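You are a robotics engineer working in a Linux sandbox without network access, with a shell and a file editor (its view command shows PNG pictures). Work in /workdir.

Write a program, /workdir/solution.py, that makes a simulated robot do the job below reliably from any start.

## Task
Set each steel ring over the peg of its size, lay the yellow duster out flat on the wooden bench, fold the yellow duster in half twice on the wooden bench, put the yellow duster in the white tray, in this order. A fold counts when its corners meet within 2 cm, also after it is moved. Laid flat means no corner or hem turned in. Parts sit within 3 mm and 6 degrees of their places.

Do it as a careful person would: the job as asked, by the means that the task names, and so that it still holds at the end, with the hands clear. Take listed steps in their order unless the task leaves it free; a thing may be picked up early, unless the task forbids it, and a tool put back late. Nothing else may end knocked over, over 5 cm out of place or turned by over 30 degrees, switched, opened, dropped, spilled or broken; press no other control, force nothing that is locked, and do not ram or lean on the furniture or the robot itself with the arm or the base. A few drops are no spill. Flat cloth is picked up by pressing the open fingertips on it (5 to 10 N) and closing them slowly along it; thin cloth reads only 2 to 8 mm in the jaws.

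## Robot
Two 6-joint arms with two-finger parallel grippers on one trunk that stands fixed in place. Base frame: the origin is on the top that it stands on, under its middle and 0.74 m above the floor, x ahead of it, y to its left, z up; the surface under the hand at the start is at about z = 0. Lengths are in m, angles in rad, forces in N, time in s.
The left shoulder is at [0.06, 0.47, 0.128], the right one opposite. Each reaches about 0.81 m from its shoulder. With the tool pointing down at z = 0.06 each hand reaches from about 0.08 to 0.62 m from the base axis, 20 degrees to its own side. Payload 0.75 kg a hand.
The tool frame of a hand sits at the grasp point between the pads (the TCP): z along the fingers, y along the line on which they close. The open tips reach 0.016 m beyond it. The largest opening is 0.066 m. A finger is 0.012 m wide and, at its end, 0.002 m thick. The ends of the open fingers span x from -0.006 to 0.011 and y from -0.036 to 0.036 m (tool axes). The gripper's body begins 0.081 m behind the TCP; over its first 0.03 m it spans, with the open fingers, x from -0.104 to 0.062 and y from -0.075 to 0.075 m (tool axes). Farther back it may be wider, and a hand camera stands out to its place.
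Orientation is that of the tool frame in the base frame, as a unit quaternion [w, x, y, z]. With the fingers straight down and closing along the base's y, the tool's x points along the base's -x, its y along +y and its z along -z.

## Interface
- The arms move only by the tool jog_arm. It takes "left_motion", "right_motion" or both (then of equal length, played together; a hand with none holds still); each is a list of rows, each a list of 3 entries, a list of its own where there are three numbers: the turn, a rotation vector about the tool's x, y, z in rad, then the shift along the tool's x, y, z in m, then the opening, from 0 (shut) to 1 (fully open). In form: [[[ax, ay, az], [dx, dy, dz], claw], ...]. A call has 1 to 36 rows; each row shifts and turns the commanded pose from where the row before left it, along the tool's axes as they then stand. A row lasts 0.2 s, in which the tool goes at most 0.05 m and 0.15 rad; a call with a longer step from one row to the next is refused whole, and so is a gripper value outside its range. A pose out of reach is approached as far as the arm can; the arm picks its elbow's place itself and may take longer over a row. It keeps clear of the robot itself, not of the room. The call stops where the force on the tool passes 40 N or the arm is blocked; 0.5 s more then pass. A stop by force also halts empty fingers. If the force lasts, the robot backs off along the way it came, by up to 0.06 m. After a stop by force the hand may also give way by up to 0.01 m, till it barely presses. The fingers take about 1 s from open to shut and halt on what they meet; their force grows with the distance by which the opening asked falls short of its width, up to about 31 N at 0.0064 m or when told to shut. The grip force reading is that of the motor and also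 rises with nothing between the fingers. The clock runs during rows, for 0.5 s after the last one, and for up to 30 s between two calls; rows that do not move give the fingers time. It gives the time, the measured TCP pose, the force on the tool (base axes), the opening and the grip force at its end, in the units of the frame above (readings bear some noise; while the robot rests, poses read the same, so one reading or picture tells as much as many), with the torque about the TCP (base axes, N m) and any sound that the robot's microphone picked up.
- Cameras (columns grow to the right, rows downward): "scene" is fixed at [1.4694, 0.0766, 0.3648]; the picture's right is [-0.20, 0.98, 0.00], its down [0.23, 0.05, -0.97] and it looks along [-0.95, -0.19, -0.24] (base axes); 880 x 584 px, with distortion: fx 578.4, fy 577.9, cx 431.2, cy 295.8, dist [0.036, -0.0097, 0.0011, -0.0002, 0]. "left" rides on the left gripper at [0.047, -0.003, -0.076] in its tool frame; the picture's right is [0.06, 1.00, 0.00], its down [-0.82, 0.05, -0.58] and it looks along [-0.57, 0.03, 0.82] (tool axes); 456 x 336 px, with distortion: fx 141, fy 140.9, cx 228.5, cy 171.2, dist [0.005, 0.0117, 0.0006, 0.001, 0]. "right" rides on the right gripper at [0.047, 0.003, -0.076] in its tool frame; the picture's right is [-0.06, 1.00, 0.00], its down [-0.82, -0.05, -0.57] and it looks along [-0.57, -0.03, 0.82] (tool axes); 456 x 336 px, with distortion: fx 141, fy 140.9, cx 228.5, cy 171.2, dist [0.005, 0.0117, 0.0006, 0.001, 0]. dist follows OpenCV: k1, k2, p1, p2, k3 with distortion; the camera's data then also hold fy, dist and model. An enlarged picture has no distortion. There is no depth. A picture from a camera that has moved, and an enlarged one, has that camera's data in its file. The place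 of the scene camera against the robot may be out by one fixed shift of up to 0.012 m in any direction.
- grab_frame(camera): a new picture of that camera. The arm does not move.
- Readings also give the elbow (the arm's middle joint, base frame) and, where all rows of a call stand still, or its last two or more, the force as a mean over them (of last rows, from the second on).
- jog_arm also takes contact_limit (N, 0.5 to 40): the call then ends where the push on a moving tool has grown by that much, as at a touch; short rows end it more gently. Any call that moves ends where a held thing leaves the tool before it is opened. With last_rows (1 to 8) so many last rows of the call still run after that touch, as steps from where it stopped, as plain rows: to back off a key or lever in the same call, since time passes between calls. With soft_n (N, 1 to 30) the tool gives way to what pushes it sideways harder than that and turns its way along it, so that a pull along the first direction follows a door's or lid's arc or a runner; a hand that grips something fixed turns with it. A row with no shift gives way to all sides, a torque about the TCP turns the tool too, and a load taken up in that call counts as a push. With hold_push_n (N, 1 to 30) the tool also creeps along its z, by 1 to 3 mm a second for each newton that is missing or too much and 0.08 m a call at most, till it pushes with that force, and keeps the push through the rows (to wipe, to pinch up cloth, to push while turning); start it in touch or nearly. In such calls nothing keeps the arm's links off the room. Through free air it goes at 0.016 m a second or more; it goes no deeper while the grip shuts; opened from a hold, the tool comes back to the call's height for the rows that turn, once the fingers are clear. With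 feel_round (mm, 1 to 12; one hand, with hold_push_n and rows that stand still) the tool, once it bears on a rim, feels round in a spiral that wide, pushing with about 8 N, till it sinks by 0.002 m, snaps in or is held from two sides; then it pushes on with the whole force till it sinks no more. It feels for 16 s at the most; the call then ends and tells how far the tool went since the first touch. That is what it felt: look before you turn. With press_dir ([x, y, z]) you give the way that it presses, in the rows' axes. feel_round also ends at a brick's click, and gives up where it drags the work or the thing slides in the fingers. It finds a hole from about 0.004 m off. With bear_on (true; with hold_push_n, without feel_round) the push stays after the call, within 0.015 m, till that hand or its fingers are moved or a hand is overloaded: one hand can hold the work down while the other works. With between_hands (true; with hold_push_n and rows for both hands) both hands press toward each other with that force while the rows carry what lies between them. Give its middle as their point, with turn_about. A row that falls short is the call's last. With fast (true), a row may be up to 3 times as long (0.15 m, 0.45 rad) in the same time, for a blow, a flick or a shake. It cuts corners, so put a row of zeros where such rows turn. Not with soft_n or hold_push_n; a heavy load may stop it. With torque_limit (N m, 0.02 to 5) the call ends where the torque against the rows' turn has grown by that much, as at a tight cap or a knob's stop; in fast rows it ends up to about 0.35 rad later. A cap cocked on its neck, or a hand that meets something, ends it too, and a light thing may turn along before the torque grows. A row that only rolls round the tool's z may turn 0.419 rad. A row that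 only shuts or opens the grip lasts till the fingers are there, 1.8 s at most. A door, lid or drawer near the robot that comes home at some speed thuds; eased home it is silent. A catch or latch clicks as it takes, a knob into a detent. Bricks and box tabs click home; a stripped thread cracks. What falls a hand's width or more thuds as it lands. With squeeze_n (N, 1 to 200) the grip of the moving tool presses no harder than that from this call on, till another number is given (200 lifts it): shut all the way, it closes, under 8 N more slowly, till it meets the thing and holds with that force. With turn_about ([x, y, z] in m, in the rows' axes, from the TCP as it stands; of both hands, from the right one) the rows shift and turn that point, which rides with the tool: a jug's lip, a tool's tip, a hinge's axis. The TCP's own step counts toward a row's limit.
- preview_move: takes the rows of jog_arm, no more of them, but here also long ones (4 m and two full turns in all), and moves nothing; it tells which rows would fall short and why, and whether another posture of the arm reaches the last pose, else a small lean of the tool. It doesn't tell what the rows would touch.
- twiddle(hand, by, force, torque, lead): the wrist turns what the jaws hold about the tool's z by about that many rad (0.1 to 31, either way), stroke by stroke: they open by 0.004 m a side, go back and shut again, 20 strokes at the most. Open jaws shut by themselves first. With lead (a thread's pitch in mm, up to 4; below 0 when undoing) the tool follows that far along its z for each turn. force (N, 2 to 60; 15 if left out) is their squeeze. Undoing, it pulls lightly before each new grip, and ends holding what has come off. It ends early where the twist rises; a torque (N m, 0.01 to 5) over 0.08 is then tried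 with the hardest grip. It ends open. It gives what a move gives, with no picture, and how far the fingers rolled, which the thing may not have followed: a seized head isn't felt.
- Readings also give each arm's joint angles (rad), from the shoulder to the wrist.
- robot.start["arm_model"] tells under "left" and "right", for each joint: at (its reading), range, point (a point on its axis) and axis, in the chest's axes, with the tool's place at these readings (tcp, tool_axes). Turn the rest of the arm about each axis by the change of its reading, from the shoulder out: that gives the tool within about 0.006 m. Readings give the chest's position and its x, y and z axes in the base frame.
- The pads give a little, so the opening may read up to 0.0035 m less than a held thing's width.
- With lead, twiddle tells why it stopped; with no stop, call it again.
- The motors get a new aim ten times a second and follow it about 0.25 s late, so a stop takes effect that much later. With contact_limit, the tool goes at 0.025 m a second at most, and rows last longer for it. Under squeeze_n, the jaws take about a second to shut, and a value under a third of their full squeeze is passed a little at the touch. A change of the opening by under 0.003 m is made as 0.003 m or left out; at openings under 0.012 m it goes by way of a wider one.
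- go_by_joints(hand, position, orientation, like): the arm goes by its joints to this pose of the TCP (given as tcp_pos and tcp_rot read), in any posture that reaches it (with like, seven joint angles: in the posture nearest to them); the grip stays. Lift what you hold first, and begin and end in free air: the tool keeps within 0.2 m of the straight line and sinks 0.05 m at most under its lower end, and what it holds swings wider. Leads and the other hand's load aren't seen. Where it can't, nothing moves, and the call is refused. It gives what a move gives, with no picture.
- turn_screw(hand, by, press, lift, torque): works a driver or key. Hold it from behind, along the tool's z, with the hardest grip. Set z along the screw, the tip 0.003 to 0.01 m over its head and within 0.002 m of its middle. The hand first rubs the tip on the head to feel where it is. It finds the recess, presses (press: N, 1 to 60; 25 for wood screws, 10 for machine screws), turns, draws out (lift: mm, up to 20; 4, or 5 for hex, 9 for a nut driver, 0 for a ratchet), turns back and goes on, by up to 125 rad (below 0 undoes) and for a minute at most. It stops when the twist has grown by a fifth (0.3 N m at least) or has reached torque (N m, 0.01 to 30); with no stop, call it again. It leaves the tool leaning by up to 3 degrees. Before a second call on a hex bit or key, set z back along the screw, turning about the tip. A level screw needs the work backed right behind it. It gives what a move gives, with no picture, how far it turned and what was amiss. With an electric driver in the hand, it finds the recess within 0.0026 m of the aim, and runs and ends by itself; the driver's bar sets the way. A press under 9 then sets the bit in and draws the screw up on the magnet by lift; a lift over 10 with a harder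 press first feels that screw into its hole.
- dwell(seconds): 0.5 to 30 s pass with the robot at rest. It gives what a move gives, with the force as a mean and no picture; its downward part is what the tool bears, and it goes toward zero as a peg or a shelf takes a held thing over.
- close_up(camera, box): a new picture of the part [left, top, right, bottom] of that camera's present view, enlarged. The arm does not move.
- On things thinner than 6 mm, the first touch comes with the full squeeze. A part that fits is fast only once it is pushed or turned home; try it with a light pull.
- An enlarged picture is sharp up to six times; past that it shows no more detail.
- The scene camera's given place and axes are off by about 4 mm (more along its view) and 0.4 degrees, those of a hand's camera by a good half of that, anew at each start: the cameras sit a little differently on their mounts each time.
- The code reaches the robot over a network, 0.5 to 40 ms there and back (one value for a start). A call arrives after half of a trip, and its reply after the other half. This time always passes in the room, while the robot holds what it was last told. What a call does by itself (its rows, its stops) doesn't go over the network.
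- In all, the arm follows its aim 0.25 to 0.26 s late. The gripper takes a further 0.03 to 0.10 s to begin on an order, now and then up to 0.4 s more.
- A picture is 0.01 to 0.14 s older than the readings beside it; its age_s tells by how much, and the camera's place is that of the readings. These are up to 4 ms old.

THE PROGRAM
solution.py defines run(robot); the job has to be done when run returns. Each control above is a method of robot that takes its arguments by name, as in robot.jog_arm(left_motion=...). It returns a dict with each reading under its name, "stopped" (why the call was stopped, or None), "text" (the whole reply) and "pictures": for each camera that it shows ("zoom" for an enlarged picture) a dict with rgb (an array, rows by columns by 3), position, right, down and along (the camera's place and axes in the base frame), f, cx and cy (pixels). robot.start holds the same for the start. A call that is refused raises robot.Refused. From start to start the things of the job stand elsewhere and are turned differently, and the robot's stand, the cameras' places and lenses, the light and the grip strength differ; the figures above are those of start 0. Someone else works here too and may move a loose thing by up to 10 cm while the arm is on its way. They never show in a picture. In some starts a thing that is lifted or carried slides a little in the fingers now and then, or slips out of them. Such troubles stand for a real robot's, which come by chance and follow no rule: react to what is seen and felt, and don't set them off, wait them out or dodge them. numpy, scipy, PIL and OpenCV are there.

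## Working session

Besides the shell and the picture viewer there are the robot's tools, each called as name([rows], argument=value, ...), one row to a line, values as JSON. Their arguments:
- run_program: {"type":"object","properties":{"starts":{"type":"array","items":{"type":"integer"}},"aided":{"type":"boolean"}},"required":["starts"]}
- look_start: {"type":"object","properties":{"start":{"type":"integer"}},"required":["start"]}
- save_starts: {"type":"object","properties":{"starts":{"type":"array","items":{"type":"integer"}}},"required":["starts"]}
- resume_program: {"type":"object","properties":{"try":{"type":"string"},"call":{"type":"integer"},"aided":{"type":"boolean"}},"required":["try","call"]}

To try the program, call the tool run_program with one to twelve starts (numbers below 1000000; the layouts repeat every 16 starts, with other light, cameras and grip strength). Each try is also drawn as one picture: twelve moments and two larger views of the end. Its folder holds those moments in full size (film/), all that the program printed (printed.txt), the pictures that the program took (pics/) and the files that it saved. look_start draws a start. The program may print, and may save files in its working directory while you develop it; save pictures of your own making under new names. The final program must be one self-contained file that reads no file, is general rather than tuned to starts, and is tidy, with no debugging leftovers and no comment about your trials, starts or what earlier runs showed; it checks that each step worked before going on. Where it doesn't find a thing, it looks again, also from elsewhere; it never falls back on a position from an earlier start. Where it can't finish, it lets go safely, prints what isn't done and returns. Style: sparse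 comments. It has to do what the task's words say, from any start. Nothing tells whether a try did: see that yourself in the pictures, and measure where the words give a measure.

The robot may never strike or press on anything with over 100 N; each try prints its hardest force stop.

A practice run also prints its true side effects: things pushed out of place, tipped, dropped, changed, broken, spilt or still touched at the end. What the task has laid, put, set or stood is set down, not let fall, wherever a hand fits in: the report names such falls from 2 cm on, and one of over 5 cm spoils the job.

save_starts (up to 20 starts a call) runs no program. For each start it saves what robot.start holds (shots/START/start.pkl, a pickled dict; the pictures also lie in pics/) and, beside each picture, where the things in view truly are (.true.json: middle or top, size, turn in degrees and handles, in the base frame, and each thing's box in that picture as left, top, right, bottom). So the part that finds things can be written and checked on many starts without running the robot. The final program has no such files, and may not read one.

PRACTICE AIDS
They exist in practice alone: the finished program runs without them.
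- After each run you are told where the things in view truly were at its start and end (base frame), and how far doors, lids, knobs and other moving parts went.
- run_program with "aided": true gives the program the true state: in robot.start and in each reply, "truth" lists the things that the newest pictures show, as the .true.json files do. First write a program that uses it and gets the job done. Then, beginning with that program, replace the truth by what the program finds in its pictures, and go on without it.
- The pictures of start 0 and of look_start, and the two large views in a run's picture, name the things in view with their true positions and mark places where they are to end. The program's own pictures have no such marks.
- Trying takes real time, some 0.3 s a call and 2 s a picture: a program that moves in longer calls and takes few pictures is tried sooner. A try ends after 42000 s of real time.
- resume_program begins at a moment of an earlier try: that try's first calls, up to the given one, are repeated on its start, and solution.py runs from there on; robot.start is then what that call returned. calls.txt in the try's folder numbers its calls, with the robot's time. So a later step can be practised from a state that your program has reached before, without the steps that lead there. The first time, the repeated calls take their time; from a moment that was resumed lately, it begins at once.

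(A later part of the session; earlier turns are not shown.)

```bash
cd /workdir && cat src/cloth.py
```

```text
NEAR = 0.15
AHEAD, LEFT = level(0.0), level(np.pi / 2)
LOOKOUTS = ((0.3, 0.1), (0.55, 0.1), (0.5, 0.35), (0.4, -0.15))
HOLDS = 0.0008
RIDGE = 0.045
JUT = 0.038
# By how many millimetres each corner of the flat duster may fall short: near right, far right, far left, near left.
BLUNT = (8.0, 4.5, 7.5, 8.0)
STYLES = {"plain": (0.008, [(0.0, 0.06)]), "level": (0.0, [(0.038, 0.002), (0.05, 0.055)]),
          "axial": (0.0, [(0.03, 0.016), (0.05, 0.06)]), "topple": (0.018, [(0.015, -0.004), (0.036, -0.012), (0.04, 0.05)])}


def across(hand, corner, forward):
    """The yaw that closes the jaws along a corner's middle line and points most nearly forward."""
    yaws = heading(corner.inward) + np.array([0.5, -0.5]) * np.pi
    return max(yaws, key=lambda yaw: level(yaw) @ forward - 9 * (abs(wrap(yaw - hand.bearing(corner.tip))) > 2.6))


def tips_at(hand, point, yaw, tilt=0.0, roll=0.0, give=BOTH):
    """A pose with the lower edge of the fingertips at the point."""
    pose = hand.pose(np.array(point), yaw, tilt, TIP * UP, 0.006, roll, give)
    return moved(pose, -axes_of(pose)[:, 0] * np.clip(0.025 * pose[4], -0.005, 0.005))


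def over(hand, corner, forward, depth, lean=0.0):
    """A pose with the fingertips that far inside a corner, the outer one lower by the lean."""
    yaw = across(hand, corner, forward)
    roll = lean * np.sign(level(yaw + np.pi / 2) @ corner.inward)
    return tips_at(hand, corner.tip + depth * corner.inward, yaw, 0.0, roll, give=TILT)


def strain(hand, corner, forward):
    """How far the tool has to tilt to pinch a corner."""
    with suppress(Trouble):
        if norm((corner.tip - hand.shoulder)[:2]) > 0.21:
            return abs(over(hand, corner, forward, 0.01)[4])
    return np.pi


class Duster:
    """Lays the duster flat, folds it twice and puts it in the tray."""

    def __init__(self, body, survey, stand):
        self.body, self.survey, self.stand = body, survey, stand
        self.lane = stand[1] + 0.375
        self.spot = np.array([0.46, self.lane, 0.0])
        self.floor = {hand: 0.001 for hand in body.hands}
        self.depth = {}
        self.folds = 0
        self.smoothed = False
        self.curled = False
        self.lays = 0
        self.packets = 0
        self.failures = 0
        self.length = None
        self.targets = None
        self.hung_by = None
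        self.held = None
        self.edge = None
        self.tray = None
        self.done = False

    def run(self):
        for _ in range(90):
            try:
                self.step(self.overview())
                self.failures = 0
            except Trouble as trouble:
                self.failures += 1
                pass  # PRINT
                log('TROUBLE', trouble)  # dev
                self.let_go()
            if self.done:
                return

    def step(self, sheet):
        size = sides(sheet.frame())
        dev_sheet(self, sheet)  # dev
        if sheet.area > 0.9 and size.min() > 0.27 and self.failures < 2:
            self.folds = 0
            self.smooth(sheet)
        elif self.folds == 1 and size[0] < 0.19 and size[1] < 0.33 and sheet.area > 0.36 and self.failures < 2:
            self.second_fold(sheet)
        elif self.folds == 2 and size.max() < 0.21 and sheet.area > 0.17 and self.failures < 2:
            if self.in_tray(sheet.outline, 0.03).any():
                self.check(sheet)
            else:
                self.tidy(sheet)
        else:
            self.spread(sheet)

    def smooth(self, sheet):
        """Irons blunt corners, turns the duster over if they stay blunt, and folds it once it lies flat."""
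        left, right = self.body.hands
        corners = self.measure(sheet)
        slack = max(0, self.lays - 3) + V.get('slack', 0)
        blunt = [index for index, corner in enumerate(corners) if corner.flaw > BLUNT[index] + 1.2 * slack]
        straight = (sheet.area > 0.955 - 0.007 * slack and sides(corners).min() > 0.283 - 0.002 * slack
                    and max(sheet.hem(side).max() for side in range(4)) < 0.009 + 0.0015 * slack)
        if not self.smoothed:
            # The far right corner ends up hidden at the bottom, where one that has been bent turns under.
            self.curled, self.smoothed = 1 in blunt, True
            worth = [index for index in blunt if not self.curled or corners[index].flaw > 13]
            for index in worth:
                self.iron((right, left)[index // 2], corners[index])
            if worth:
                return
        if blunt or self.curled or not straight:
            self.lay_again(corners[2], corners[1], 0.004)
        else:
            self.first_fold(sheet, corners)

    def ground(self, points):
        """Height of what lies under the duster there: the bench, the red board, or the rings on their stand."""
        x, y = np.moveaxis(points[..., :2] - self.stand[:2], -1, 0)
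        return np.select([(y > 0.21) | ((x < -0.07) & (y > -0.07)), y > 0.075], [0.0, BOARD], PEG_TOP)

    def look(self, spot, distance):
        hand = self.body.left
        pose = hand.pose(spot, -np.pi / 2, 0.0, eye(distance, 0.13), give=BOTH)
        self.bring(hand, pose, 0.1, grip=JAW, hold=1)
        return self.body.picture(hand, spot, 0.75 / distance)

    def bring(self, hand, pose, height, **options):
        """Travels with one hand; the other gets out of the way unless it holds the duster."""
        if self.body.other(hand).grip > 0.1:
            self.part()
            self.body.alone(hand, pose, height, **options)
        else:
            self.body.travel({hand: pose}, height, **options)

    def part(self):
        """Draws the right hand off sideways where the two stand too close to turn."""
        left, right = self.body.hands
        gap = at(right.aim - left.aim, 0.0)
        if norm(gap) < 0.2:
            lifted = moved(right.aim, 0.02 * unit(gap) + max(0.0, 0.08 - right.aim[2]) * UP)
            self.body.move({right: [lifted, moved(lifted, -0.22 * LEFT)]})

    def overview(self):
        DEV['tag'] = f'over{self.folds}'  # dev
        for spot in (self.spot, *(at(place, 0.0) for place in LOOKOUTS)):
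            with suppress(Trouble):
                for distance in ((0.5, 0.44, 0.32)[self.folds], 0.5, 0.53):
                    sheet = Sheet(self.look(spot, distance), spot, 0.3, 0.002 + 0.002 * self.folds)
                    spot = self.spot = sheet.middle
                    if sheet.whole:
                        break
                return sheet
        raise Trouble("the duster is not to be seen")

    def inspect(self, guesses):
        """Looks straight down on {hand: corner}; gives (hand, sheet, corner) for each that shows."""
        body, found = self.body, []
        poses = {hand: hand.pose(guess.tip, -hand.sign * np.pi / 2, spot=eye(0.2, 0.05), give=BOTH) for hand, guess in guesses.items()}
        for hand, guess in guesses.items():
            other = body.other(hand)
            body.travel({hand: poses[hand], other: moved(poses[other], 0.07 * other.sign * LEFT)}, grip=JAW, hold=1)
            DEV['tag'] = f'inspect{self.folds}'  # dev
            centre = guess.tip + 0.03 * guess.inward
            sheet = Sheet(body.picture(hand, centre, 2.0), centre, 0.1, 0.002 + 0.002 * self.folds)
            found.append((hand, sheet, sheet.square(guess)))
        return [sighting for sighting in found if sighting[2]]

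    def measure(self, sheet):
        """The four corners by a close look at each; the two views of them also tell the arms' errors."""
        left, right = self.body.hands
        rough, marks, flaws = sheet.squared(), {}, {}
        for indices in ({right: 1, left: 2}, {right: 0, left: 3}):
            for hand, close, corner in self.inspect({hand: rough[index] for hand, index in indices.items()}):
                index = indices[hand]
                marks[index], flaws[index] = Mark(np.r_[at(corner.tip, sheet.z), 0.0], sheet.z, 0.001), corner.flaw
                self.survey.add(close.view, marks[index], at(corner.tip, sheet.z))
                if rough[index].flaw < 99:
                    self.survey.add(sheet.view, marks[index], at(rough[index].tip, sheet.z))
        self.survey.solve()
        corners = [Corner(marks[index].place, guess.edges, flaws[index]) if index in marks else Corner(guess.tip, guess.edges, 99.0)
                   for index, guess in enumerate(rough)]
        dev_measure(self, sheet, rough, corners)  # dev
        return corners

    def follow(self, legs, **options):
        """Moves the hands that hold the duster along a list of {hand: pose}."""
        for _ in range(3):
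            if self.body.move({hand: [leg[hand] for leg in legs] for hand in legs[0]}, **options):
                return
            if self.body.stopped:
                break
            nearest = np.argmin([sum(norm((hand.now - pose)[:3]) for hand, pose in leg.items()) for leg in legs])
            legs = legs[nearest + 1:] or legs[-1:]
        raise Trouble("the duster slipped or an arm was held up")

    def sags(self):
        return {hand: np.clip(hand.aim[2] - hand.now[2], -0.005, 0.02) for hand in self.body.hands}

    def let_go(self):
        """Clears the empty hands away, lowers what the others hold and opens them."""
        body = self.body
        holding = [hand for hand in body.hands if hand.grip < 0.1]
        middle = np.mean([hand.tips for hand in holding or body.hands], 0)
        if holding and middle[2] > 0.075:
            with suppress(Trouble):
                for hand in set(body.hands) - set(holding):
                    body.travel({hand: hand.rest})
            shift = at(np.clip(middle[:2] - [0.7 * middle[2], 0], [0.2, self.lane - 0.1], [0.42, self.lane + 0.15]) - middle[:2], 0.0)
            with suppress(Trouble):
                self.follow([{hand: tips_at(hand, at(hand.tips + shift, 0.04), hand.aim[3], min(0.3, hand.aim[4])) for hand in holding}])
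            self.spot = at(middle + shift, 0.0) + 0.08 * AHEAD
        with suppress(Trouble):
            if holding:
                body.move({hand: hand.aim for hand in holding}, grip=0.03)
            for hand in body.hands:
                body.rise(hand, 0.08)
            self.part()
            if body.right.aim[1] > -0.3:
                body.travel({body.right: body.right.rest}, grip=JAW)

    def take(self, corners, forward, opening=0.033, aside=0.0):
        """Looks closely at {hand: corner} and pinches each, or the place that far along its edge."""
        body, seen, places = self.body, dict(corners), {}
        for attempt in range(3):
            looks = {}
            for hand, corner in corners.items():
                place = corner.beside(forward[hand], aside)
                centre = (place.tip + corner.tip) / 2 + 0.015 * place.inward
                looks[hand] = centre, hand.pose(centre, across(hand, place, forward[hand]), spot=eye(0.19 + aside, 0.17 + aside), give=BOTH)
            if len(looks) == 1:
                self.bring(hand, looks[hand][1], 0.09, grip=JAW, hold=1)
            else:
                body.travel({hand: pose for hand, (centre, pose) in looks.items()}, grip=JAW, hold=1)
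            for hand, corner in corners.items():
                DEV['tag'] = f"take {DEV['step']}"  # dev
                sheet = Sheet(body.picture(hand, looks[hand][0], 2.0), corner.beside(forward[hand], aside).tip, 0.12)
                seen[hand] = sheet.near(corner.tip, 0.045) or sheet.foremost(corner)
                if seen[hand] is None:
                    raise Trouble("a corner of the duster is not where it was")
                dev_tip(hand, corner, seen[hand])  # dev
                places[hand] = sheet.beside(seen[hand], forward[hand], aside)
            self.pinch({hand: places[hand] for hand in corners}, forward, opening, opening - 0.004, 0.0013, 6.5 + 1.5 * attempt)
            corners = {hand: seen[hand] for hand in corners if hand.width < HOLDS}
            if not corners:
                return seen
            opening += 0.004
        body.move({hand: hand.aim for hand in corners}, grip=0.03)
        raise Trouble("the duster cannot be pinched there")

    def press(self, poses, opening, layers, push):
        """Sets the open fingertips down at {hand: pose} until they push that hard."""
        body = self.body
        body.ease({hand: moved(pose, (0.008 + 0.003 * layers) * UP) for hand, pose in poses.items()}, 0.003, grip=opening)
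        body.move({hand: moved(hand.aim, (pose[2] + 0.001 * layers + self.floor[hand] - hand.now[2]) * UP)
                   for hand, pose in poses.items()}, speed=0.04)
        for _ in range(6):
            light = [hand for hand in poses if hand.force[2] < push]
            if light:
                body.move({hand: moved(hand.aim, -(push + 2.0 - max(2.0, hand.force[2])) / 2700 * UP) for hand in light})
        DEV['info'] = {hand: f'off {((hand.now - pose)[:3] * 1000).round(1)} roll {(hand.now - pose)[5] * 1000:.0f}/{pose[5] * 1000:.0f} tilt {pose[4]:.2f} F {hand.force[2]}' for hand, pose in poses.items()}  # dev

    def stroke(self, paths, openings):
        """Works the jaws slowly while the hands, from where they press, move as {hand: poses} do."""
        tracks = {hand: [(hand.aim + pose - path[0], opening / JAW) for pose, opening in zip(path, openings)]
                  for hand, path in paths.items()}
        if not self.body.play({hand: track[1:] + 2 * track[-1:] for hand, track in tracks.items()}):
            self.body.move({hand: hand.aim for hand in paths}, grip=openings[-1])

    def pinch(self, corners, forward, opening, depth, step, push):
        """Pushes the duster's edge up with the outer finger, which stands a step lower, shuts that far inside, and lifts."""
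        openings = np.linspace(opening, 0.0, int(opening / 0.006) + 2)
        paths = {hand: [over(hand, corner, forward[hand], np.interp(width, (0, opening), (depth, opening / 2 - 0.004)), lean=step / max(width, 0.028))
                        for width in openings] for hand, corner in corners.items()}
        self.press({hand: path[0] for hand, path in paths.items()}, opening, 1 + 2 * self.folds, push)
        for hand, path in paths.items():
            self.depth[hand] = 0.65 * opening
            if not self.folds:
                self.floor[hand] = np.clip(hand.now[2] - path[0][2] - 0.0003, self.floor[hand] - 0.006, self.floor[hand] + 0.002)
        self.stroke(paths, openings)
        self.body.move({hand: [moved(hand.aim, 0.016 * UP + 0.004 * corner.inward), moved(hand.aim, 0.05 * UP + 0.025 * corner.inward)]
                        for hand, corner in corners.items()}, speed=0.1)
        for hand in paths: dev_pinch(self.body, hand, opening, f'step {step * 1000:.1f} ' + DEV['info'][hand])  # dev

    def gather(self, hand, point, yaw, opening):
        """Pinches up what lies under the open fingers."""
        pose = tips_at(hand, point, yaw, give=TILT)
        self.body.alone(hand, moved(pose, 0.06 * UP), 0.1)
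        self.press({hand: pose}, opening, 4, 8.0 * (point[2] < PEG_TOP))
< truncated lines 288-434 >
...1, length + 0.013, 0, 0.9), both(knee + 0.06, length - 0.018, 0, 0.75), both(knee, length - 0.047, 0.15, 0.65),
                     both((knee + NEAR) / 2 + 0.01, length / 2 - 0.005, 0.55, 0.4), both(NEAR + 0.025, 0.035, 1, 0.1)], speed=0.15)

    def lay_out(self, hem):
        """Lays the duster out from two corners with at most that much hem between them."""
        left, right = self.body.hands
        inset = sum(self.depth.values()) / np.sqrt(2)
        width = min(SIDE - 0.002, hem) - inset
        self.drape(width, SIDE - 0.007, {left: (-1.15, -2.3), right: (1.15, 2.3)})
        corners = {hand: Corner((NEAR, self.lane + hand.sign * (width + inset) / 2), [AHEAD, -hand.sign * LEFT]) for hand in (left, right)}
        self.set_down({hand: tips_at(hand, corner.tip + self.depth[hand] * corner.inward, across(hand, corner, -hand.sign * LEFT))
                       for hand, corner in corners.items()},
                      {hand: -corner.inward for hand, corner in corners.items()}, "topple")
        self.spot = np.array([NEAR + SIDE / 2, self.lane, 0.0])
        self.lays, self.smoothed, self.held = self.lays + 1, False, (corners[left].tip, corners[right].tip)
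        for hand, sheet, corner in self.inspect(corners)[::-1]:
            dev_cloth('laid')  # dev
            self.iron(hand, corner)

    def first_fold(self, sheet, corners):
        """Pinches up a ridge across the middle, lifts it until both halves hang, and draws them down with the fold leading."""
        body, (left, right) = self.body, self.body.hands
        DEV['step'] = 'fold1'  # dev
        self.crease({left: halving(sheet, corners, 2), right: halving(sheet, corners, 0)})
        middle, half = at(left.tips + right.tips, 0.0) / 2, at(left.tips - right.tips, 0.0) / 2
        end, swing = np.array([0.41, max(0.1, self.lane - 0.02), 0.0]), np.pi / 2 - heading(half)
        length, yaws = (SIDE - RIDGE) / 2 + 0.009, {hand: hand.aim[3] for hand in body.hands}
        sags = dict.fromkeys(yaws, 0.0)

        def both(point, z, share=1.0):
            return {hand: hand.pose(at(point + hand.sign * turn(share * swing * UP) @ half, z + sags[hand] * (z > 0.02)),
                                    yaw + share * swing, 0.0, TIP * UP, 0.01, give=ROLL) for hand, yaw in yaws.items()}

        self.follow([both(middle, length + 0.04, 0.0), both(end - 0.275 * AHEAD, length + 0.04)], speed=0.12, hold=2)
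        dev_hang(self.body)  # dev
        sags = self.sags()
        self.follow([both(end - run * AHEAD, z) for run, z in ((0.265, length + 0.011), (0.2, length + 0.002), (0.125, length - 0.007),
                                                               (0.08, length - 0.028), (0.02, 0.042))], speed=0.12)
        self.set_down(both(end, 0.001), dict.fromkeys(yaws, AHEAD), "topple")
        self.folds, self.held, self.length, self.spot = 1, None, None, end - 0.07 * AHEAD

    def crease(self, places):
        """Pinches up a ridge between {hand: place}."""
        body, (left, right) = self.body, self.body.hands
        yaws = {hand: heading(hand.sign * (places[right] - places[left])) for hand in places}
        poses = {hand: tips_at(hand, place, yaws[hand], 0.0, 0.009 * np.sin(yaws[hand] - hand.bearing(place)), TILT) for hand, place in places.items()}
        body.travel({hand: moved(pose, 0.04 * UP) for hand, pose in poses.items()}, grip=RIDGE)
        self.press(poses, RIDGE, 1, 8.0)
        self.stroke({hand: [pose] * 12 for hand, pose in poses.items()}, np.linspace(RIDGE, 0.0, 12))
        body.move({hand: moved(hand.aim, 0.06 * UP) for hand in poses}, speed=0.08)
        for hand in places: dev_pinch(self.body, hand, RIDGE, DEV['info'][hand])  # dev
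        if min(left.width, right.width) < HOLDS:
            raise Trouble("the duster cannot be pinched there")

    def closely(self, guess, yaw, aside=0.0, z=0.0):
        """The sheet round a corner of the folded duster, and that corner, as the left hand sees them from close by."""
        hand, centre = self.body.left, guess.tip + 0.03 * guess.inward + aside * level(yaw)
        self.bring(hand, hand.pose(centre, yaw, spot=eye(0.2 + aside, 0.12), give=BOTH), 0.1, grip=JAW, hold=1)
        DEV['tag'] = f"take {DEV['step']}"  # dev
        sheet = Sheet(self.body.picture(hand, centre, 2.0), centre, 0.1 + aside, z + 0.002 + 0.0015 * self.folds)
        corner = sheet.square(guess)
        if corner is None:
            raise Trouble("a corner of the duster is not where it was")
        return sheet, corner

    def slide(self, point, *shifts):
        """Presses the fingertips on the folded duster at the point and draws it over the bench by each shift."""
        body, hand = self.body, self.body.left
        poses = [tips_at(hand, place, 0.0) for place in np.cumsum([point, *shifts], 0)]
        self.bring(hand, moved(poses[0], 0.05 * UP), 0.08, grip=0.012)
        self.press({hand: poses[0]}, 0.012, 1 + 2 * self.folds, 4.0 if V['push'] else 7.0)
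        dev_slide(self, 'pressed', DEV['info'][hand])  # dev
        goal, lead = hand.tips + sum(shifts), hand.aim - poses[0]
        push = dict(hold_push_n=V['push']) if V['push'] else {}
        body.move({hand: [pose + lead for pose in 2 * poses[:1] + poses]}, speed=0.08, **push)
        dev_slide(self, 'moved', ((goal - hand.tips) * 1000).round(1))  # dev
        if not body.stopped:
            body.shift(hand, limited(at(goal - hand.tips, 0.0), 0.02), speed=0.04, **push)
        hand.adrift = True
        dev_slide(self, 'mended', ((goal - hand.tips) * 1000).round(1))  # dev
        body.rise(hand, 0.06)
        self.spot = self.spot + sum(shifts)

    def see_edge(self):
        hand = self.body.left
        DEV['tag'] = 'edge'  # dev
        for place in ((0.34, 0.4), (0.3, 0.3), (0.38, 0.5)):
            spot = at(place, 0.0) + self.lane * LEFT
            self.bring(hand, hand.pose(spot, 0.0, spot=eye(0.3, 0.1), give=BOTH), 0.1, grip=JAW, hold=1)
            self.edge = find_edge(self.body.picture(hand, spot + 0.06 * LEFT, 1.8), spot + 0.06 * LEFT, 0.16)
            log('EDGE', self.edge)  # dev
            if self.edge is not None:
                return
        raise Trouble("the edge of the bench is not to be seen")

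    def second_fold(self, sheet):
        """Slides the strip until its left end juts out over the bench's edge, and folds it from there."""
        DEV['step'] = 'fold2'  # dev
        corners = sheet.squared()
        if self.length is None:
            corners = self.measure(sheet)
            excess = np.r_[sides(corners) - 2 * [SIDE / 2 + 0.001, SIDE + 0.004], corners[0].flaw / 1000, corners[3].flaw / 1000]
            if excess.max() > self.leeway():
                log('REJECT strip', excess * 1000)  # dev
                self.packets += 1
                self.spread(sheet)
                return
            self.see_tray()
            self.see_edge()
            self.length = np.clip(sides(corners)[3], SIDE - 0.01, SIDE + 0.015)
        along = unit(corners[2].tip + corners[3].tip - corners[0].tip - corners[1].tip)
        middle = (corners[0].tip + corners[1].tip + SIDE * along) / 2
        gap = self.edge + JUT - (middle + SIDE / 2 * along)[1]
        log('GAP', round(gap * 1000), 'heading', round(np.degrees(heading(along))))  # dev
        if abs(gap) < 0.009:
            self.fold_over(corners, along)
            return
        clear = self.tray[0] - TRAY * abs(level(self.tray[3])).sum() - 0.03
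        back = min(0.0, clear - max(corner.tip[0] for corner in corners))
        self.slide(middle + 0.06 * np.sign(gap) * along, *[back * AHEAD][:int(back < -0.005)], gap * LEFT)

    def fold_over(self, corners, along):
        """Takes the jutting hem by its faces and lays it on the other end, corner on corner."""
        body, hand = self.body, self.body.left
        yaw = heading(along) - np.pi / 2
        forward = level(yaw)
        target, seen = (self.closely(corners[index], yaw)[1] for index in (0, 3))
        end = seen.tip + (self.length - (seen.tip - target.tip) @ along) * along
        point = end + V['aside'] * forward - 0.025 * along
        point += max(0.0, self.edge + 0.011 - point[1]) * along
        dev_ends(self, corners, target, seen, end)  # dev
        self.clamp(point, yaw)
        held = at(hand.tips, 0.0)
        inset = ((end - held) @ along + 0.002) * along + (held - end) @ forward * forward
        dev_clamp(self, end, held)  # dev

        def arc(*legs):
            self.follow([{hand: tips_at(hand, at(held + share * (target.tip + inset - held), z), yaw, 0.0, roll)}
                         for share, z, roll in legs], speed=0.12, hold=1)

        arc((0.04, 0.034, -1.05), (0.17, 0.072, -0.6), (0.35, 0.108, -0.25), (0.53, 0.128, 0.0))
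        dev_packet('mid', body, target.tip + 0.1 * along + 0.07 * forward + 0.05 * UP); DEV['tag'] = 'mid fold2'  # dev
        centre = target.tip + 0.03 * target.inward
        seen = Sheet(body.picture(hand, centre, 1.8), centre, 0.09, 0.0035).square(target)
        log('TARGET', None if seen is None else (((seen.tip - target.tip) * 1000).round(1), round(seen.flaw), seen.tip))  # dev
        target = seen or target
        arc((0.66, 0.112, 0.3), (0.82, 0.08, 0.62), (0.92, 0.052, 0.78))
        self.set_down({hand: tips_at(hand, at(target.tip + inset, V['land']), yaw, 0.0, 0.82)}, {hand: -along}, V['down2'])
        self.targets = [target, Corner(corners[1].tip + target.tip - corners[0].tip, corners[1].edges)]
        self.folds, self.packets, self.smoothed, self.spot = 2, self.packets + 1, False, target.tip + 0.1 * target.inward

    def clamp(self, point, yaw):
        """Comes in from beyond the bench's edge with one finger over the hem and one under it, and shuts them."""
        body, hand, outward = self.body, self.body.left, level(yaw + np.pi / 2)

        def jaws(out, z):
            return tips_at(hand, at(point + out * outward, z + self.floor[hand]), yaw, 0.0, V['roll'])

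        self.bring(hand, jaws(0.075, 0.1), 0.1, grip=0.06)
        body.ease({hand: jaws(0.05, -0.013)}, 0.005, -outward)
        dev_jaws(self, 'before', point)  # dev
        body.move({hand: jaws(0.0, -0.013) + hand.aim - hand.now}, speed=0.05)
        dev_jaws(self, 'round', point)  # dev
        self.stroke({hand: [jaws(0.0, z) for z in np.linspace(-0.013, 0.004, 9)]}, np.linspace(0.06, 0.0, 9))
        dev_jaws(self, 'shut', point)  # dev
        if hand.width < HOLDS:
            body.move({hand: hand.aim}, grip=0.04)
            body.move({hand: [jaws(0.06, 0.0), jaws(0.06, 0.1)]}, speed=0.1)
            raise Trouble("the duster's hem was missed")

    def leeway(self):
        """How far a fold may look out of true; after several that were, a poorer one has to do."""
        return V.get('leeway', 0.0105) + 0.004 * max(0, self.packets - 3) ** 2

    def tidy(self, sheet):
        """Smooths the packet's open corner, and stows it if its corners meet; else it has to be folded anew."""
        hand, corners = self.body.left, sheet.squared()
        DEV['step'] = 'tidy'  # dev
        close, corner = self.closely(corners[0], hand.bearing(corners[0].tip))
        stagger = close.stagger(corner)
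        excess = np.r_[stagger, corner.flaw / 700, 1.4 * (sides(corners) - SIDE / 2)]
        if self.targets:
            beyond = [(target.tip - seen.tip) @ target.edges.T for target, seen in zip(self.targets, (corner, corners[1]))]
            excess = np.r_[excess, beyond[0], 0.6 * beyond[1]]
        dev_excess(self, corner, excess, 'slid' if not self.targets else 'ironed' if self.smoothed else 'laid')  # dev
        if not self.smoothed:
            self.smoothed = True
            self.iron(hand, corner)
        elif excess.max() < self.leeway():
            self.stow(corners[2], sheet.middle)
        else:
            log('REJECT packet')  # dev
            self.spread(sheet)

    def check(self, sheet):
        """Done if the packet lies within the tray and its corners still meet."""
        self.see_tray()
        DEV['step'] = 'check'  # dev
        guess = sheet.squared()[0]
        close, corner = self.closely(guess, self.body.left.bearing(guess.tip), z=0.003)
        excess = np.r_[close.stagger(corner), corner.flaw / 700]
        dev_excess(self, corner, excess, 'stowed')  # dev
        self.done = self.in_tray(sheet.outline, 0.008).all() and excess.max() < self.leeway() + 0.004
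        if not self.done:
            log('REJECT tray')  # dev
            self.spread(sheet)

    def in_tray(self, points, margin):
        if self.tray is None:
            return np.zeros(len(points), bool)
        return abs((points - self.tray[:3]) @ turn(self.tray[3] * UP)).max(1) < TRAY + margin

    def see_tray(self):
        DEV['tag'] = 'tray'  # dev
        for place in ((0.55, self.lane + 0.25), (0.45, 0.42), (0.55, 0.1)):
            spot = at(place, 0.0)
            self.tray = find_tray(self.look(spot, 0.42), spot, 0.3)
            if self.tray is not None:
                return
        raise Trouble("the tray is not to be seen")

    def stow(self, guess, centre):
        """Shuts the jaws across the packet's closed corner and tows it along the bench and in over a corner of the tray."""
        hand, yaw = self.body.left, heading(-guess.inward)
        self.see_tray()
        DEV['step'] = 'stow'  # dev
        middle = self.tray[:3]
        way = level(self.tray[3] + np.pi / 4 + np.pi / 2 * np.round((yaw - self.tray[3] - np.pi / 4) / (np.pi / 2)))
        shift = middle - 0.27 * way - guess.tip
        if V['direct']:
            way = turn(-np.pi / 2 * UP) @ way
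        elif norm(shift) > 0.08:
            self.targets = None
            self.slide(centre + 0.025 * unit(shift), shift)
            return
        corner = self.closely(guess, yaw)[1]
        pose = tips_at(hand, corner.tip + (corner.flaw / 1000 + 0.028) * corner.inward, yaw, give=TILT)
        self.press({hand: pose}, JAW, 5, 5.0)
        self.stroke({hand: [pose] * 15}, np.linspace(JAW, 0.0, 15))
        self.body.shift(hand, 0.022 * UP, speed=0.08)
        dev_pinch(self.body, hand, JAW, DEV['info'][hand]); dev_packet('up')  # dev
        if hand.width < HOLDS:
            raise Trouble("the duster cannot be pinched there")
        point = at(hand.tips, 0.0)
        tail, legs = point + 0.12 * corner.inward, []
        while (run := (point - middle) @ way) < 0.055:
            axis = heading(point - tail)
            point = point + 0.02 * level(axis + np.clip(wrap(heading(middle + (run + 0.06) * way - point) - axis), -0.8, 0.8))
            tail = point + 0.12 * unit(tail - point)
            z = np.interp(run, (-0.27, -0.21, -0.06, 0.05), (0.027, 0.052 + V['direct'], 0.052 + V['direct'], 0.028)) + self.floor[hand]
            legs.append({hand: tips_at(hand, at(point, z), heading(point - tail))})
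        self.follow(legs, speed=0.11)
        self.set_down({hand: tips_at(hand, middle + 0.085 * way, heading(way))}, {hand: way}, "plain")
        self.spot = middle
```

```bash
cd /workdir && sed -n 286,436p src/cloth.py
```

```text
        self.body.alone(hand, moved(pose, 0.06 * UP), 0.1)
        self.press({hand: pose}, opening, 4, 8.0 * (point[2] < PEG_TOP))
        self.stroke({hand: [pose] * 11}, np.linspace(opening, 0.0, 11))
        self.body.shift(hand, 0.06 * UP, speed=0.08)
        dev_pinch(self.body, hand, opening, DEV['info'][hand])  # dev
        if hand.width < HOLDS:
            raise Trouble("the duster cannot be pinched there")

    def set_down(self, poses, outward, style):
        """Lowers what the hands hold to just over {hand: pose}, opens them and tips the raised edge over outward."""
        body = self.body
        lift, legs = STYLES[style]
        poses = {hand: moved(pose, (lift + self.floor[hand]) * UP - 0.55 * lift * outward[hand]) for hand, pose in poses.items()}
        self.follow([{hand: moved(pose, 0.012 * UP) for hand, pose in poses.items()}], speed=0.12)
        self.follow([{hand: moved(pose, (hand.aim - hand.now)[:3]) for hand, pose in poses.items()}], speed=0.08)
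        dev_down(body, poses)  # dev
        body.move({hand: hand.aim for hand in poses}, grip=0.014 + max(hand.width for hand in poses))
        legs = [{hand: moved(hand.aim, run * outward[hand] + rise * UP) for hand in poses} for run, rise in legs]
        body.move({hand: [leg[hand] for leg in legs] for hand in poses}, speed=0.08)

    def iron(self, hand, corner):
        """Pins the duster with one finger, skims the other out over a corner and presses its tip flat."""
        DEV['step'] = 'iron'  # dev
        steps = [(width, -0.035) for width in np.linspace(0.012, 0.055, 7)]
        for width in (0.058, 0.063):
            steps += 2 * [(width, -0.035)] + 3 * [(width, 0.06)]
        pin = np.clip(corner.flaw / 500 + 0.018, 0.068, 0.09)
        path = [over(hand, corner, level(hand.bearing(corner.tip)), pin - width / 2, lean) for width, lean in steps]
        self.bring(hand, moved(path[0], 0.04 * UP), 0.07, grip=steps[0][0])
        self.press({hand: path[0]}, steps[0][0], 1 + 2 * self.folds, 5.0)
        self.stroke({hand: path}, [width for width, lean in steps])
        log('IRON', hand.side, (corner.tip[:2] * 1000).round(), round(corner.flaw), DEV['info'][hand], hand.force, 'roll', round(hand.now[5], 3), round(path[-1][5], 3))  # dev
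        dev_tamp(self.body, hand, corner)  # dev
        self.body.shift(hand, 0.05 * UP, speed=0.1)

    def spread(self, sheet):
        left, right = self.body.hands
        folded, self.folds = self.folds, 0
        if folded:
            self.lays = 0
        pairs, free = [], [corner for corner in sheet.corners if not self.ground(corner.tip)]
        limit = 6.5 if self.held else 4.8
        for ours, theirs in permutations(free, 2):
            hem, length = unit(ours.tip - theirs.tip), norm(ours.tip - theirs.tip)
            facing = min((theirs.edges @ hem).max(), (ours.edges @ -hem).max())
            again = self.held and max(norm(ours.tip - self.held[0]), norm(theirs.tip - self.held[1])) < 0.06
            if 0.24 < length < 0.31 and hem[1] > -0.1 and facing > 0.9 and max(ours.flaw, theirs.flaw) < limit and not again:
                cost = ours.flaw + theirs.flaw + 100 * max(0.0, SIDE - 0.005 - length) + 2 * (1 - hem[1]) - 4 * (ours.tip + theirs.tip)[0]
                if (max(strain(left, ours, -hem), strain(right, theirs, hem)) < 0.6
                        and room(left.balls(over(left, ours, -hem, 0.03)), right.balls(over(right, theirs, hem, 0.03))) > 0.01):
                    pairs.append((cost, ours, theirs))
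        self.held = None
        if pairs and self.failures < 2 and not folded:
            self.lay_again(*min(pairs, key=lambda pair: pair[0])[1:], 0.055)
            return
        hung_by, self.hung_by = self.hung_by, None
        toward = level(left.bearing(sheet.middle))
        corners = [corner for corner in free if strain(left, corner, toward) < 0.5 and corner.flaw < 9]
        if not corners or folded or self.failures % 3 == 2 or self.in_tray(sheet.outline, 0.03).any():
            self.shake_out(sheet)
            return

        def cost(corner):
            reach = max(0.0, norm(corner.tip - left.shoulder) - 0.42)
            return corner.flaw + 30 * reach - (15 * norm(corner.tip - sheet.middle) if hung_by is None else 70 * norm(corner.tip - hung_by))

        corner = min(corners, key=cost)
        DEV['step'] = 'first'  # dev
        aside = corner.flaw < 4 and sheet.area > 0.36 and not self.failures
        self.take({left: corner}, {left: toward}, *((0.042, 0.05) if aside else (0.036,)))
        self.trail(left)
        self.open_up()

    def lay_again(self, ours, theirs, slack):
        left, right = self.body.hands
        hem = unit(ours.tip - theirs.tip)
        DEV['step'] = 'pair'  # dev
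        seen = self.take({left: ours, right: theirs}, {left: -hem, right: hem})
        self.lay_out(norm(seen[left].tip - seen[right].tip) + slack)

    def shake_out(self, sheet):
        """Hangs the duster up by its middle, so that a corner comes to show."""
        point = sheet.deepest(self.ground)
        hand = self.body.left if norm((point - self.body.left.shoulder)[:2]) < 0.62 else self.body.right
        DEV['step'] = 'middle'  # dev
        self.gather(hand, point, hand.bearing(point), 0.055)
        if self.in_tray(sheet.outline, 0.03).any():
            self.follow([{hand: tips_at(hand, at(point, 0.33), hand.aim[3])}])
        self.trail(hand)
        self.let_go()

    def open_up(self):
        """Takes the corner that trails from the left hand, then its neighbour, and lays the duster out."""
        body, (left, right) = self.body, self.body.hands
        DEV['step'], DEV['tag'] = 'trail', 'trail'  # dev
        spot = at(left.tips, 0.0) - 0.32 * LEFT
        body.travel({right: right.pose(spot, np.pi / 2, 0.0, eye(0.33, 0.1), give=BOTH)}, grip=JAW)
        sheet = Sheet(body.picture(right, spot, 1.8), spot, 0.24)
        dev_cloth('trail')  # dev
        corner = min(sheet.corners, key=lambda corner: corner.flaw - 70 * norm(corner.tip - left.tips), default=None)
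        if corner is None or norm(corner.tip - left.tips) < 0.27 or strain(right, corner, level(0.5)) > 0.6:
            log('SHORT')  # dev
            self.let_go()
            return
        corner = self.take({right: corner}, {right: level(0.5)})[right]
        self.hung_by = None
        width = min(0.375, norm(corner.tip - left.tips) - 0.012)
        yaw = np.clip(right.aim[3], -0.3, 0.8)
        self.drape(width, min(0.26, SIDE ** 2 / (width + 0.03) - 0.011), {left: (-1.2, -1.57), right: (yaw, yaw)})
        body.move({left: left.aim}, grip=0.03)

        DEV['step'], DEV['tag'] = 'apex', 'apex'  # dev
        spot = self.spot = np.array([0.3, self.lane, 0.0])
        sheet = Sheet(self.look(spot, 0.42), spot, 0.25)
        dev_cloth('apex')  # dev
        held = at(right.tips, 0.0)
        corners = [corner for corner in sheet.corners if 0.19 < norm(corner.tip - held) < 0.3 and corner.tip[0] > NEAR + 0.09]
        corner = min(corners, key=lambda corner: corner.flaw - 30 * corner.tip[0], default=None)
        if corner is None:
            raise Trouble("no second corner shows")
        corner = self.take({left: corner}, {left: unit(held - corner.tip)})[left]
        self.lay_out(norm(corner.tip - held) + 0.073)

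    def trail(self, hand):
        """Lets the duster hang from one hand and draws it out on the bench, so that a corner trails."""
        yaw = -hand.sign * np.pi / 2
        start = hand.tips
        path = [((start[0] + 0.27) / 2, start[1], 0.2, 0.3), (0.27, -0.11 * hand.sign, 0.425, 1.0), (0.26, -0.125 * hand.sign, 0.4, 1.0),
                (0.25, 0.02 * hand.sign, 0.34, 0.7), (0.25, 0.2 * hand.sign, 0.19, 0.5), (0.25, 0.38 * hand.sign, 0.04, 0.4)]
        if hand is self.body.right:
            path = path[:3] + [(0.25, 0.0, 0.2, 0.5), (0.25, -0.1, 0.04, 0.3)]
        self.follow([{hand: tips_at(hand, point[:3], yaw, point[3])} for point in path], speed=0.2)
        self.hung_by = at(hand.tips, 0.0)
        self.spot = self.hung_by - 0.13 * hand.sign * LEFT

    def drape(self, width, length, yaws):
        """Hangs the duster between the hands and draws it down on the bench toward the robot."""
        def both(x, z, share, tilt):
            return {hand: tips_at(hand, (x, self.lane + hand.sign * width / 2, z + sags[hand] * (1 - share) * x / start),
                                  np.interp(share, (0, 1), yaws[hand]), tilt * abs(np.sin(yaws[hand][0]))) for hand in yaws}

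        knee = NEAR + length - 0.07
        start, sags = knee + 0.24, dict.fromkeys(yaws, 0.0)
        middle = np.mean([hand.tips[0] for hand in yaws])
        self.follow([both((middle + 0.35) / 2, 0.16, 0, 0.3), both(knee + 0.05, length + 0.06, 0, 0.7),
                     both(start, length + 0.05, 0, 0.9)], hold=1)
        dev_hang(self.body)  # dev
        sags = self.sags()
        self.follow([both(start - 0.01, length + 0.013, 0, 0.9), both(knee + 0.06, length - 0.018, 0, 0.75), both(knee, length - 0.047, 0.15, 0.65),
                     both((knee + NEAR) / 2 + 0.01, length / 2 - 0.005, 0.55, 0.4), both(NEAR + 0.025, 0.035, 1, 0.1)], speed=0.15)
```

```bash
cd /workdir && cat src/core.py
```

```text
from contextlib import contextmanager, suppress
from itertools import permutations

import cv2
import numpy as np
from scipy.ndimage import gaussian_filter1d, maximum_filter
from scipy.optimize import least_squares
from scipy.spatial.transform import Rotation

UP = np.array([0.0, 0.0, 1.0])
DOWN = np.diag([-1.0, 1.0, -1.0])
TIP = 0.016
JAW = 0.066
TILT, ROLL, BOTH = (1, 0), (0, 1), (1, 1)
UPPER_ARM, FOREARM, WRIST = 0.306, 0.3, 0.2
# Expected errors of an arm: six joint offsets, its base's shift, its camera's turn and shift.
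ARM_ERRORS = np.r_[[0.011] * 3, [0.035] * 3, [0.004] * 3, [0.005] * 3, [0.002] * 3]
# How far each joint rests from its command: by its load, and to either side by its friction.
SAG = np.array([0.0, 0.018, 0.003, 0.0, 0.004, 0.002])
PLAY = np.array([0.007, 0.022, 0.025, 0.02, 0.014, 0.013])
# Balls that cover a gripper: their places in tool axes and their radii.
BULK = np.array([[0, 0.022, -0.015, 0.025], [0, -0.022, -0.015, 0.025], [0, 0.038, -0.085, 0.038], [0, -0.038, -0.085, 0.038],
                 [0.025, 0, -0.09, 0.038], [-0.07, 0, -0.1, 0.036], [0, 0, -0.15, 0.05]])


class Trouble(Exception):
    """A step could not be done."""


def turn(vector):
    return Rotation.from_rotvec(vector).as_matrix()


def turn_of(matrix):
    return Rotation.from_matrix(matrix).as_rotvec()


def norm(v):
    return np.linalg.norm(v, axis=-1)


def unit(v):
    return v / np.maximum(norm(v), 1e-9)[..., None]


def limited(v, length):
    return v * length / max(length, norm(v))


def wrap(angle):
    return (angle + np.pi) % (2 * np.pi) - np.pi


def heading(v):
    return np.arctan2(v[1], v[0])


def level(angle):
    return np.array([np.cos(angle), np.sin(angle), 0.0])


def at(point, z):
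    return np.array([point[0], point[1], z])


def moved(pose, shift):
    return np.r_[pose[:3] + shift, pose[3:]]


def axes_of(pose):
    """Tool axes of a pose [x, y, z, yaw, tilt, roll]; tilt points the fingers ahead."""
    return Rotation.from_euler("ZYX", [pose[3], -pose[4], pose[5]]).as_matrix() @ DOWN


def eye(distance, angle=0.09):
    """A point in the hand camera's clear view, in tool axes."""
    return np.array([0.047 - distance * np.sin(angle), 0.0, distance * np.cos(angle) - 0.076])


def room(ours, theirs):
    return (norm(ours[:, None, :3] - theirs[:, :3]) - ours[:, None, 3] - theirs[:, 3]).min()


class Hand:
    """One arm. Poses are true ones; `errors` ties them to what the motors read."""

    def __init__(self, side, start):
        self.side = side
        self.sign = 1 if side == "left" else -1
        self.shoulder = np.array(start["chest position"]) + start["arm_model"][side]["point"][1]
        self.errors = np.zeros(len(ARM_ERRORS))
        self.read(start)
        self.sent = self.reading
        self.home = [*self.angles[:6], 0.0]
        self.adrift = False
        self.grip = 1.0
        self.lens = start["pictures"][side]
        pos, rot = self.reading
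        axes = np.c_[self.lens["right"], self.lens["down"], self.lens["along"]]
        self.mount = (self.lens["position"] - pos) @ rot, Rotation.from_matrix(rot.T @ axes).as_matrix()

    def read(self, reply):
        w, x, y, z = reply[self.side + "_tcp_rot"]
        self.reading = np.array(reply[self.side + "_tcp_pos"]), Rotation.from_quat([x, y, z, w]).as_matrix()
        self.force = np.array(reply[self.side + "_force"])
        self.width = reply[self.side + "_width"]
        self.angles = reply[self.side + "_joint angles"]

    def joints(self, pos, rot):
        """Points and axes of the six joints."""
        wrist = pos - WRIST * rot[:, 2]
        span = wrist - self.shoulder
        side = level(heading(span) + np.pi / 2)
        lift = np.arccos(min(1.0, (UPPER_ARM ** 2 + span @ span - FOREARM ** 2) / (2 * UPPER_ARM * norm(span))))
        elbow = self.shoulder + UPPER_ARM * turn(-lift * side) @ unit(span)
        fore = unit(wrist - elbow)
        return (np.array([self.shoulder, self.shoulder, elbow, wrist, wrist, wrist]),
                np.array([UP, side, side, fore, unit(np.cross(fore, rot[:, 2])), rot[:, 2]]))

    def true(self, pos, rot):
        points, axes = self.joints(pos, rot)
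        shifted = pos
        for point, axis, offset in zip(points[::-1], axes[::-1], self.errors[5::-1]):
            swing = turn(axis * offset)
            shifted, rot = point + swing @ (shifted - point), swing @ rot
        return shifted + self.errors[6:9], rot

    def as_read(self, pose):
        wanted = axes_of(pose)
        pos, rot = pose[:3], wanted
        for _ in range(3):
            true_pos, true_rot = self.true(pos, rot)
            pos, rot = pos + pose[:3] - true_pos, wanted @ true_rot.T @ rot
        return pos, rot

    def pose_of(self, reading):
        pos, rot = self.true(*reading)
        yaw, pitch, roll = Rotation.from_matrix(rot @ DOWN).as_euler("ZYX")
        return np.r_[pos, self.bearing(pos) + wrap(yaw - self.bearing(pos)), -pitch, roll]

    @property
    def now(self):
        return self.pose_of(self.reading)

    @property
    def aim(self):
        return self.pose_of(self.sent)

    @property
    def tips(self):
        pos, rot = self.true(*self.reading)
        return pos + TIP * rot[:, 2]

    @property
    def rest(self):
        return self.pose(np.array([0.3, 0.33 * self.sign, 0.23]))

    def camera(self, reading):
        pos, rot = self.true(*reading)
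        return pos + rot @ (self.mount[0] + self.errors[12:]), rot @ turn(self.errors[9:12]) @ self.mount[1]

    def bearing(self, point):
        return heading(np.asarray(point)[:2] - self.shoulder[:2])

    def reaches(self, pose, spare=0.012):
        pos, rot = self.as_read(pose)
        points, axes = self.joints(pos, rot)
        return (norm(points[3] - self.shoulder) < UPPER_ARM + FOREARM - spare
                and points[2, 2] - self.shoulder[2] > 0.048 + spare
                and axes[3] @ axes[5] > np.cos(2.19 - 6 * spare))

    def pose(self, point, yaw=None, tilt=0.0, spot=(0.0, 0.0, 0.0), spare=0.012, roll=0.0, give=TILT):
        """A pose with the tool's spot at the point, which gives in tilt or roll as far as the reach needs."""
        bearing = self.bearing(point)
        yaw = bearing if yaw is None else bearing + wrap(yaw - bearing)
        way = unit(level(bearing - yaw)[:2] * give)
        for extra in np.arange(0, 1.3, 0.04):
            pose = np.r_[point, yaw, np.array([tilt, roll]) + extra * way]
            pose[:3] -= axes_of(pose) @ spot
            if self.reaches(pose, spare):
                return pose
        raise Trouble(f"the {self.side} hand does not reach {np.round(point, 2)}")

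    def balls(self, pose):
        """[x, y, z, radius] of balls that cover the gripper and the forearm."""
        rot = axes_of(pose)
        elbow, wrist = self.joints(pose[:3], rot)[0][2:4]
        return np.r_[np.c_[pose[:3] + BULK[:, :3] @ rot.T, BULK[:, 3]], np.c_[np.linspace(wrist, elbow, 6), np.full(6, 0.05)]]

    def rates(self, pose):
        """Change of the pose with each joint."""
        points, axes = self.joints(*self.as_read(pose))
        angles = np.c_[UP, -level(pose[3] + np.pi / 2), -axes_of(pose)[:, 0]]
        return np.r_[np.cross(axes, pose[:3] - points).T, np.linalg.solve(angles, axes.T)]

    def row(self, pose, grip):
        """The row from the commanded pose to this one, drawn in where it lies beyond the arm's length."""
        last_pos, last_rot = self.sent
        pos, rot = self.as_read(pose)
        span = pos - WRIST * rot[:, 2] - self.shoulder
        furthest = np.sqrt(max(0.01, (UPPER_ARM + FOREARM - 0.0015) ** 2 - span[2] ** 2))
        pos = pos - max(0.0, norm(span[:2]) - furthest) * level(heading(span))
        swing, step = limited(turn_of(last_rot.T @ rot), 0.149), limited((pos - last_pos) @ last_rot, 0.0495)
        self.sent, self.grip = (last_pos + last_rot @ step, last_rot @ turn(swing)), float(grip)
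        return [swing.tolist(), step.tolist(), self.grip]


class Body:
    """Moves the hands, keeps track of their commanded poses and takes their pictures."""

    def __init__(self, robot):
        self.robot = robot
        self.left = Hand("left", robot.start)
        self.right = Hand("right", robot.start)
        self.hands = (self.left, self.right)
        self.stopped = False

    def other(self, hand):
        return self.right if hand is self.left else self.left

    def note(self, reply):
        for hand in self.hands:
            hand.read(reply)
        return reply

    def play(self, tracks, **options):
        """Runs {hand: [(pose, grip), ...]}, a row an entry. False if it did not run as asked."""
        for first in range(0, len(next(iter(tracks.values()))), 36):
            rows = {hand.side + "_motion": [hand.row(*step) for step in track[first:first + 36]]
                    for hand, track in tracks.items()}
            try:
                reply = self.note(self.robot.jog_arm(**rows, **options))
            except self.robot.Refused as refusal:
                for hand in tracks:
                    hand.sent, hand.adrift = hand.reading, True
                raise Trouble(f"a move was refused: {refusal}") from None
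            dev_note(self, reply, rows, options)  # dev
            self.stopped = bool(reply["stopped"])
            if self.stopped or "out of reach" in reply["text"]:
                lost = [hand for hand in tracks if self.stopped or norm((hand.now - hand.aim)[:3]) > 0.03]
                for hand in tracks:
                    hand.adrift = True
                    hand.sent = hand.reading if hand in lost else hand.sent
                if lost:
                    return False
        return True

    def anchor(self, hand, pose, like):
        """Goes by the joints, which also makes the arm's commanded pose known again after a stop."""
        pos, rot = hand.as_read(pose)
        orientation = np.roll(Rotation.from_matrix(rot).as_quat(), 1).tolist()
        with suppress(self.robot.Refused):
            reply = self.note(self.robot.go_by_joints(hand=hand.side, position=pos.tolist(), orientation=orientation, like=like))
            hand.sent, hand.adrift = (pos, rot), False
            dev_note(self, reply)  # dev

    def move(self, goals, speed=0.22, grip=None, hold=0, **options):
        """Moves {hand: pose or list of poses} together on straight legs."""
        paths = {hand: np.vstack([hand.aim, poses]) for hand, poses in goals.items()}
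        tracks = {hand: [] for hand in goals}
        for leg in range(1, len(next(iter(paths.values())))):
            steps = [path[leg] - path[leg - 1] for path in paths.values()]
            rows = int(max(max(norm(step[:3]) / (0.2 * speed), norm(step[3:]) / 0.125) for step in steps)) + 1
            for hand, path in paths.items():
                opening = hand.grip if grip is None else min(1.0, grip / JAW)
                tracks[hand] += [(pose, opening) for pose in np.linspace(path[leg - 1], path[leg], rows + 1)[1:]]
        return self.play({hand: track + track[-1:] * hold for hand, track in tracks.items()}, **options)

    def shift(self, hand, shift, **options):
        return self.move({hand: moved(hand.aim, shift)}, **options)

    def rise(self, hand, z):
        """Goes straight up until the readings show the height."""
        for _ in range(3):
            if hand.now[2] < z:
                self.shift(hand, (z + 0.015 - hand.now[2]) * UP, speed=0.1)

    def turns(self, legs):
        """Who goes when: both hands at once, or one after the other where that leaves them more room."""
        if len(legs) == 1:
            return [legs]
        left, right = ([hand.balls(pose) for pose in np.linspace(*legs[hand][:2], 9)] for hand in self.hands)
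        rooms = np.array([[room(ours, theirs) for theirs in right] for ours in left])
        orders = [(rooms.diagonal().min() + 0.005, [self.hands]),
                  (min(rooms[:, 0].min(), rooms[-1].min()), [[self.left], [self.right]]),
                  (min(rooms[0].min(), rooms[:, -1].min()), [[self.right], [self.left]])]
        if orders[0][0] < 0.03: log('   rooms', [round(o[0] * 1000) for o in orders])  # dev
        return max(orders, key=lambda order: min(order[0], 0.03))[1]

    def travel(self, goals, height=0.09, **options):
        """Goes to {hand: pose} at no less than the height, and makes up for a stop on the way."""
        def raised(pose):
            return moved(pose, max(0.0, height - pose[2]) * UP)

        for _ in range(3):
            for hand in goals:
                if abs(hand.angles[4]) > 2.3 or hand.angles[5] < 0:
                    log('UNWIND', hand.side, hand.angles)  # dev
                    self.anchor(hand, hand.pose(at(hand.shoulder + 0.4 * level(hand.bearing(hand.now)), 0.24)), hand.home)
            legs = {hand: [raised(hand.aim), raised(goal), goal] for hand, goal in goals.items()}
            for hands in self.turns(legs):
                if not self.move({hand: legs[hand] for hand in hands}, **options):
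                    break
            if all(norm((hand.now - goal)[:3]) < 0.03 for hand, goal in goals.items()):
                for hand, goal in goals.items():
                    if hand.adrift and goal[2] > 0.085:
                        self.anchor(hand, goal, hand.angles)
                return
            for hand in goals:
                hand.sent, hand.adrift = hand.reading, True
        raise Trouble("an arm is held up")

    def alone(self, hand, goal, height, **options):
        """Travels with one hand while the other gets out of the way."""
        other = self.other(hand)
        if other.sign * other.aim[1] > 0.3:
            self.travel({hand: goal}, height, **options)
        elif hand.width < hand.grip * JAW + 0.005:
            self.travel({other: other.rest, hand: goal}, height, **options)
        else:
            self.travel({other: other.rest})
            self.travel({hand: goal}, height, **options)

    def ease(self, goals, tolerance, way=-UP, **options):
        """Arrives at {hand: pose} with each joint's friction taken up for going on that way."""
        leads, backs = {}, {}
        for hand, goal in goals.items():
            rates = hand.rates(goal)
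            onward = np.linalg.solve(rates, [*way, 0, 0, 0])
            ways = np.where(onward < -0.1, -1.0, 1.0)
            leads[hand] = rates @ (ways * PLAY - SAG)
            backs[hand] = -rates @ (2.4 * ways * PLAY + 0.006 * onward)
        for _ in range(3):
            self.move({hand: [goal + leads[hand] + share * backs[hand] for share in (1.2, 0.25)]
                       for hand, goal in goals.items()}, speed=0.14, **options)
            self.move({hand: goal + hand.aim - hand.now for hand, goal in goals.items()}, speed=0.05)
            leads = {hand: hand.aim - hand.now for hand in goals}
            for hand, goal in goals.items(): log('   ease', (hand.now - goal) * 1000)  # dev
            if all(norm((hand.now - goal)[:3] * [1, 1, 0.3]) < tolerance for hand, goal in goals.items()):
                return True
        return False

    def picture(self, hand, point, zoom):
        """An enlarged picture from the hand's camera, centred on the point as far as it can be."""
        pos, rot = hand.camera(hand.reading)
        local = (point - pos) @ rot
        size = np.array(hand.lens["rgb"].shape[1::-1])
        middle = hand.lens["f"] * local[:2] / max(local[2], 0.01) + [hand.lens["cx"], hand.lens["cy"]]
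        corner = np.clip(middle - size / zoom / 2, 0, size - size / zoom)
        box = np.r_[corner, corner + size / zoom].astype(int).tolist()
        reply = self.robot.close_up(camera=hand.side, box=box)
        dev_pic(reply, hand.side, box, self)  # dev
        return View(reply["pictures"]["zoom"], hand)
```

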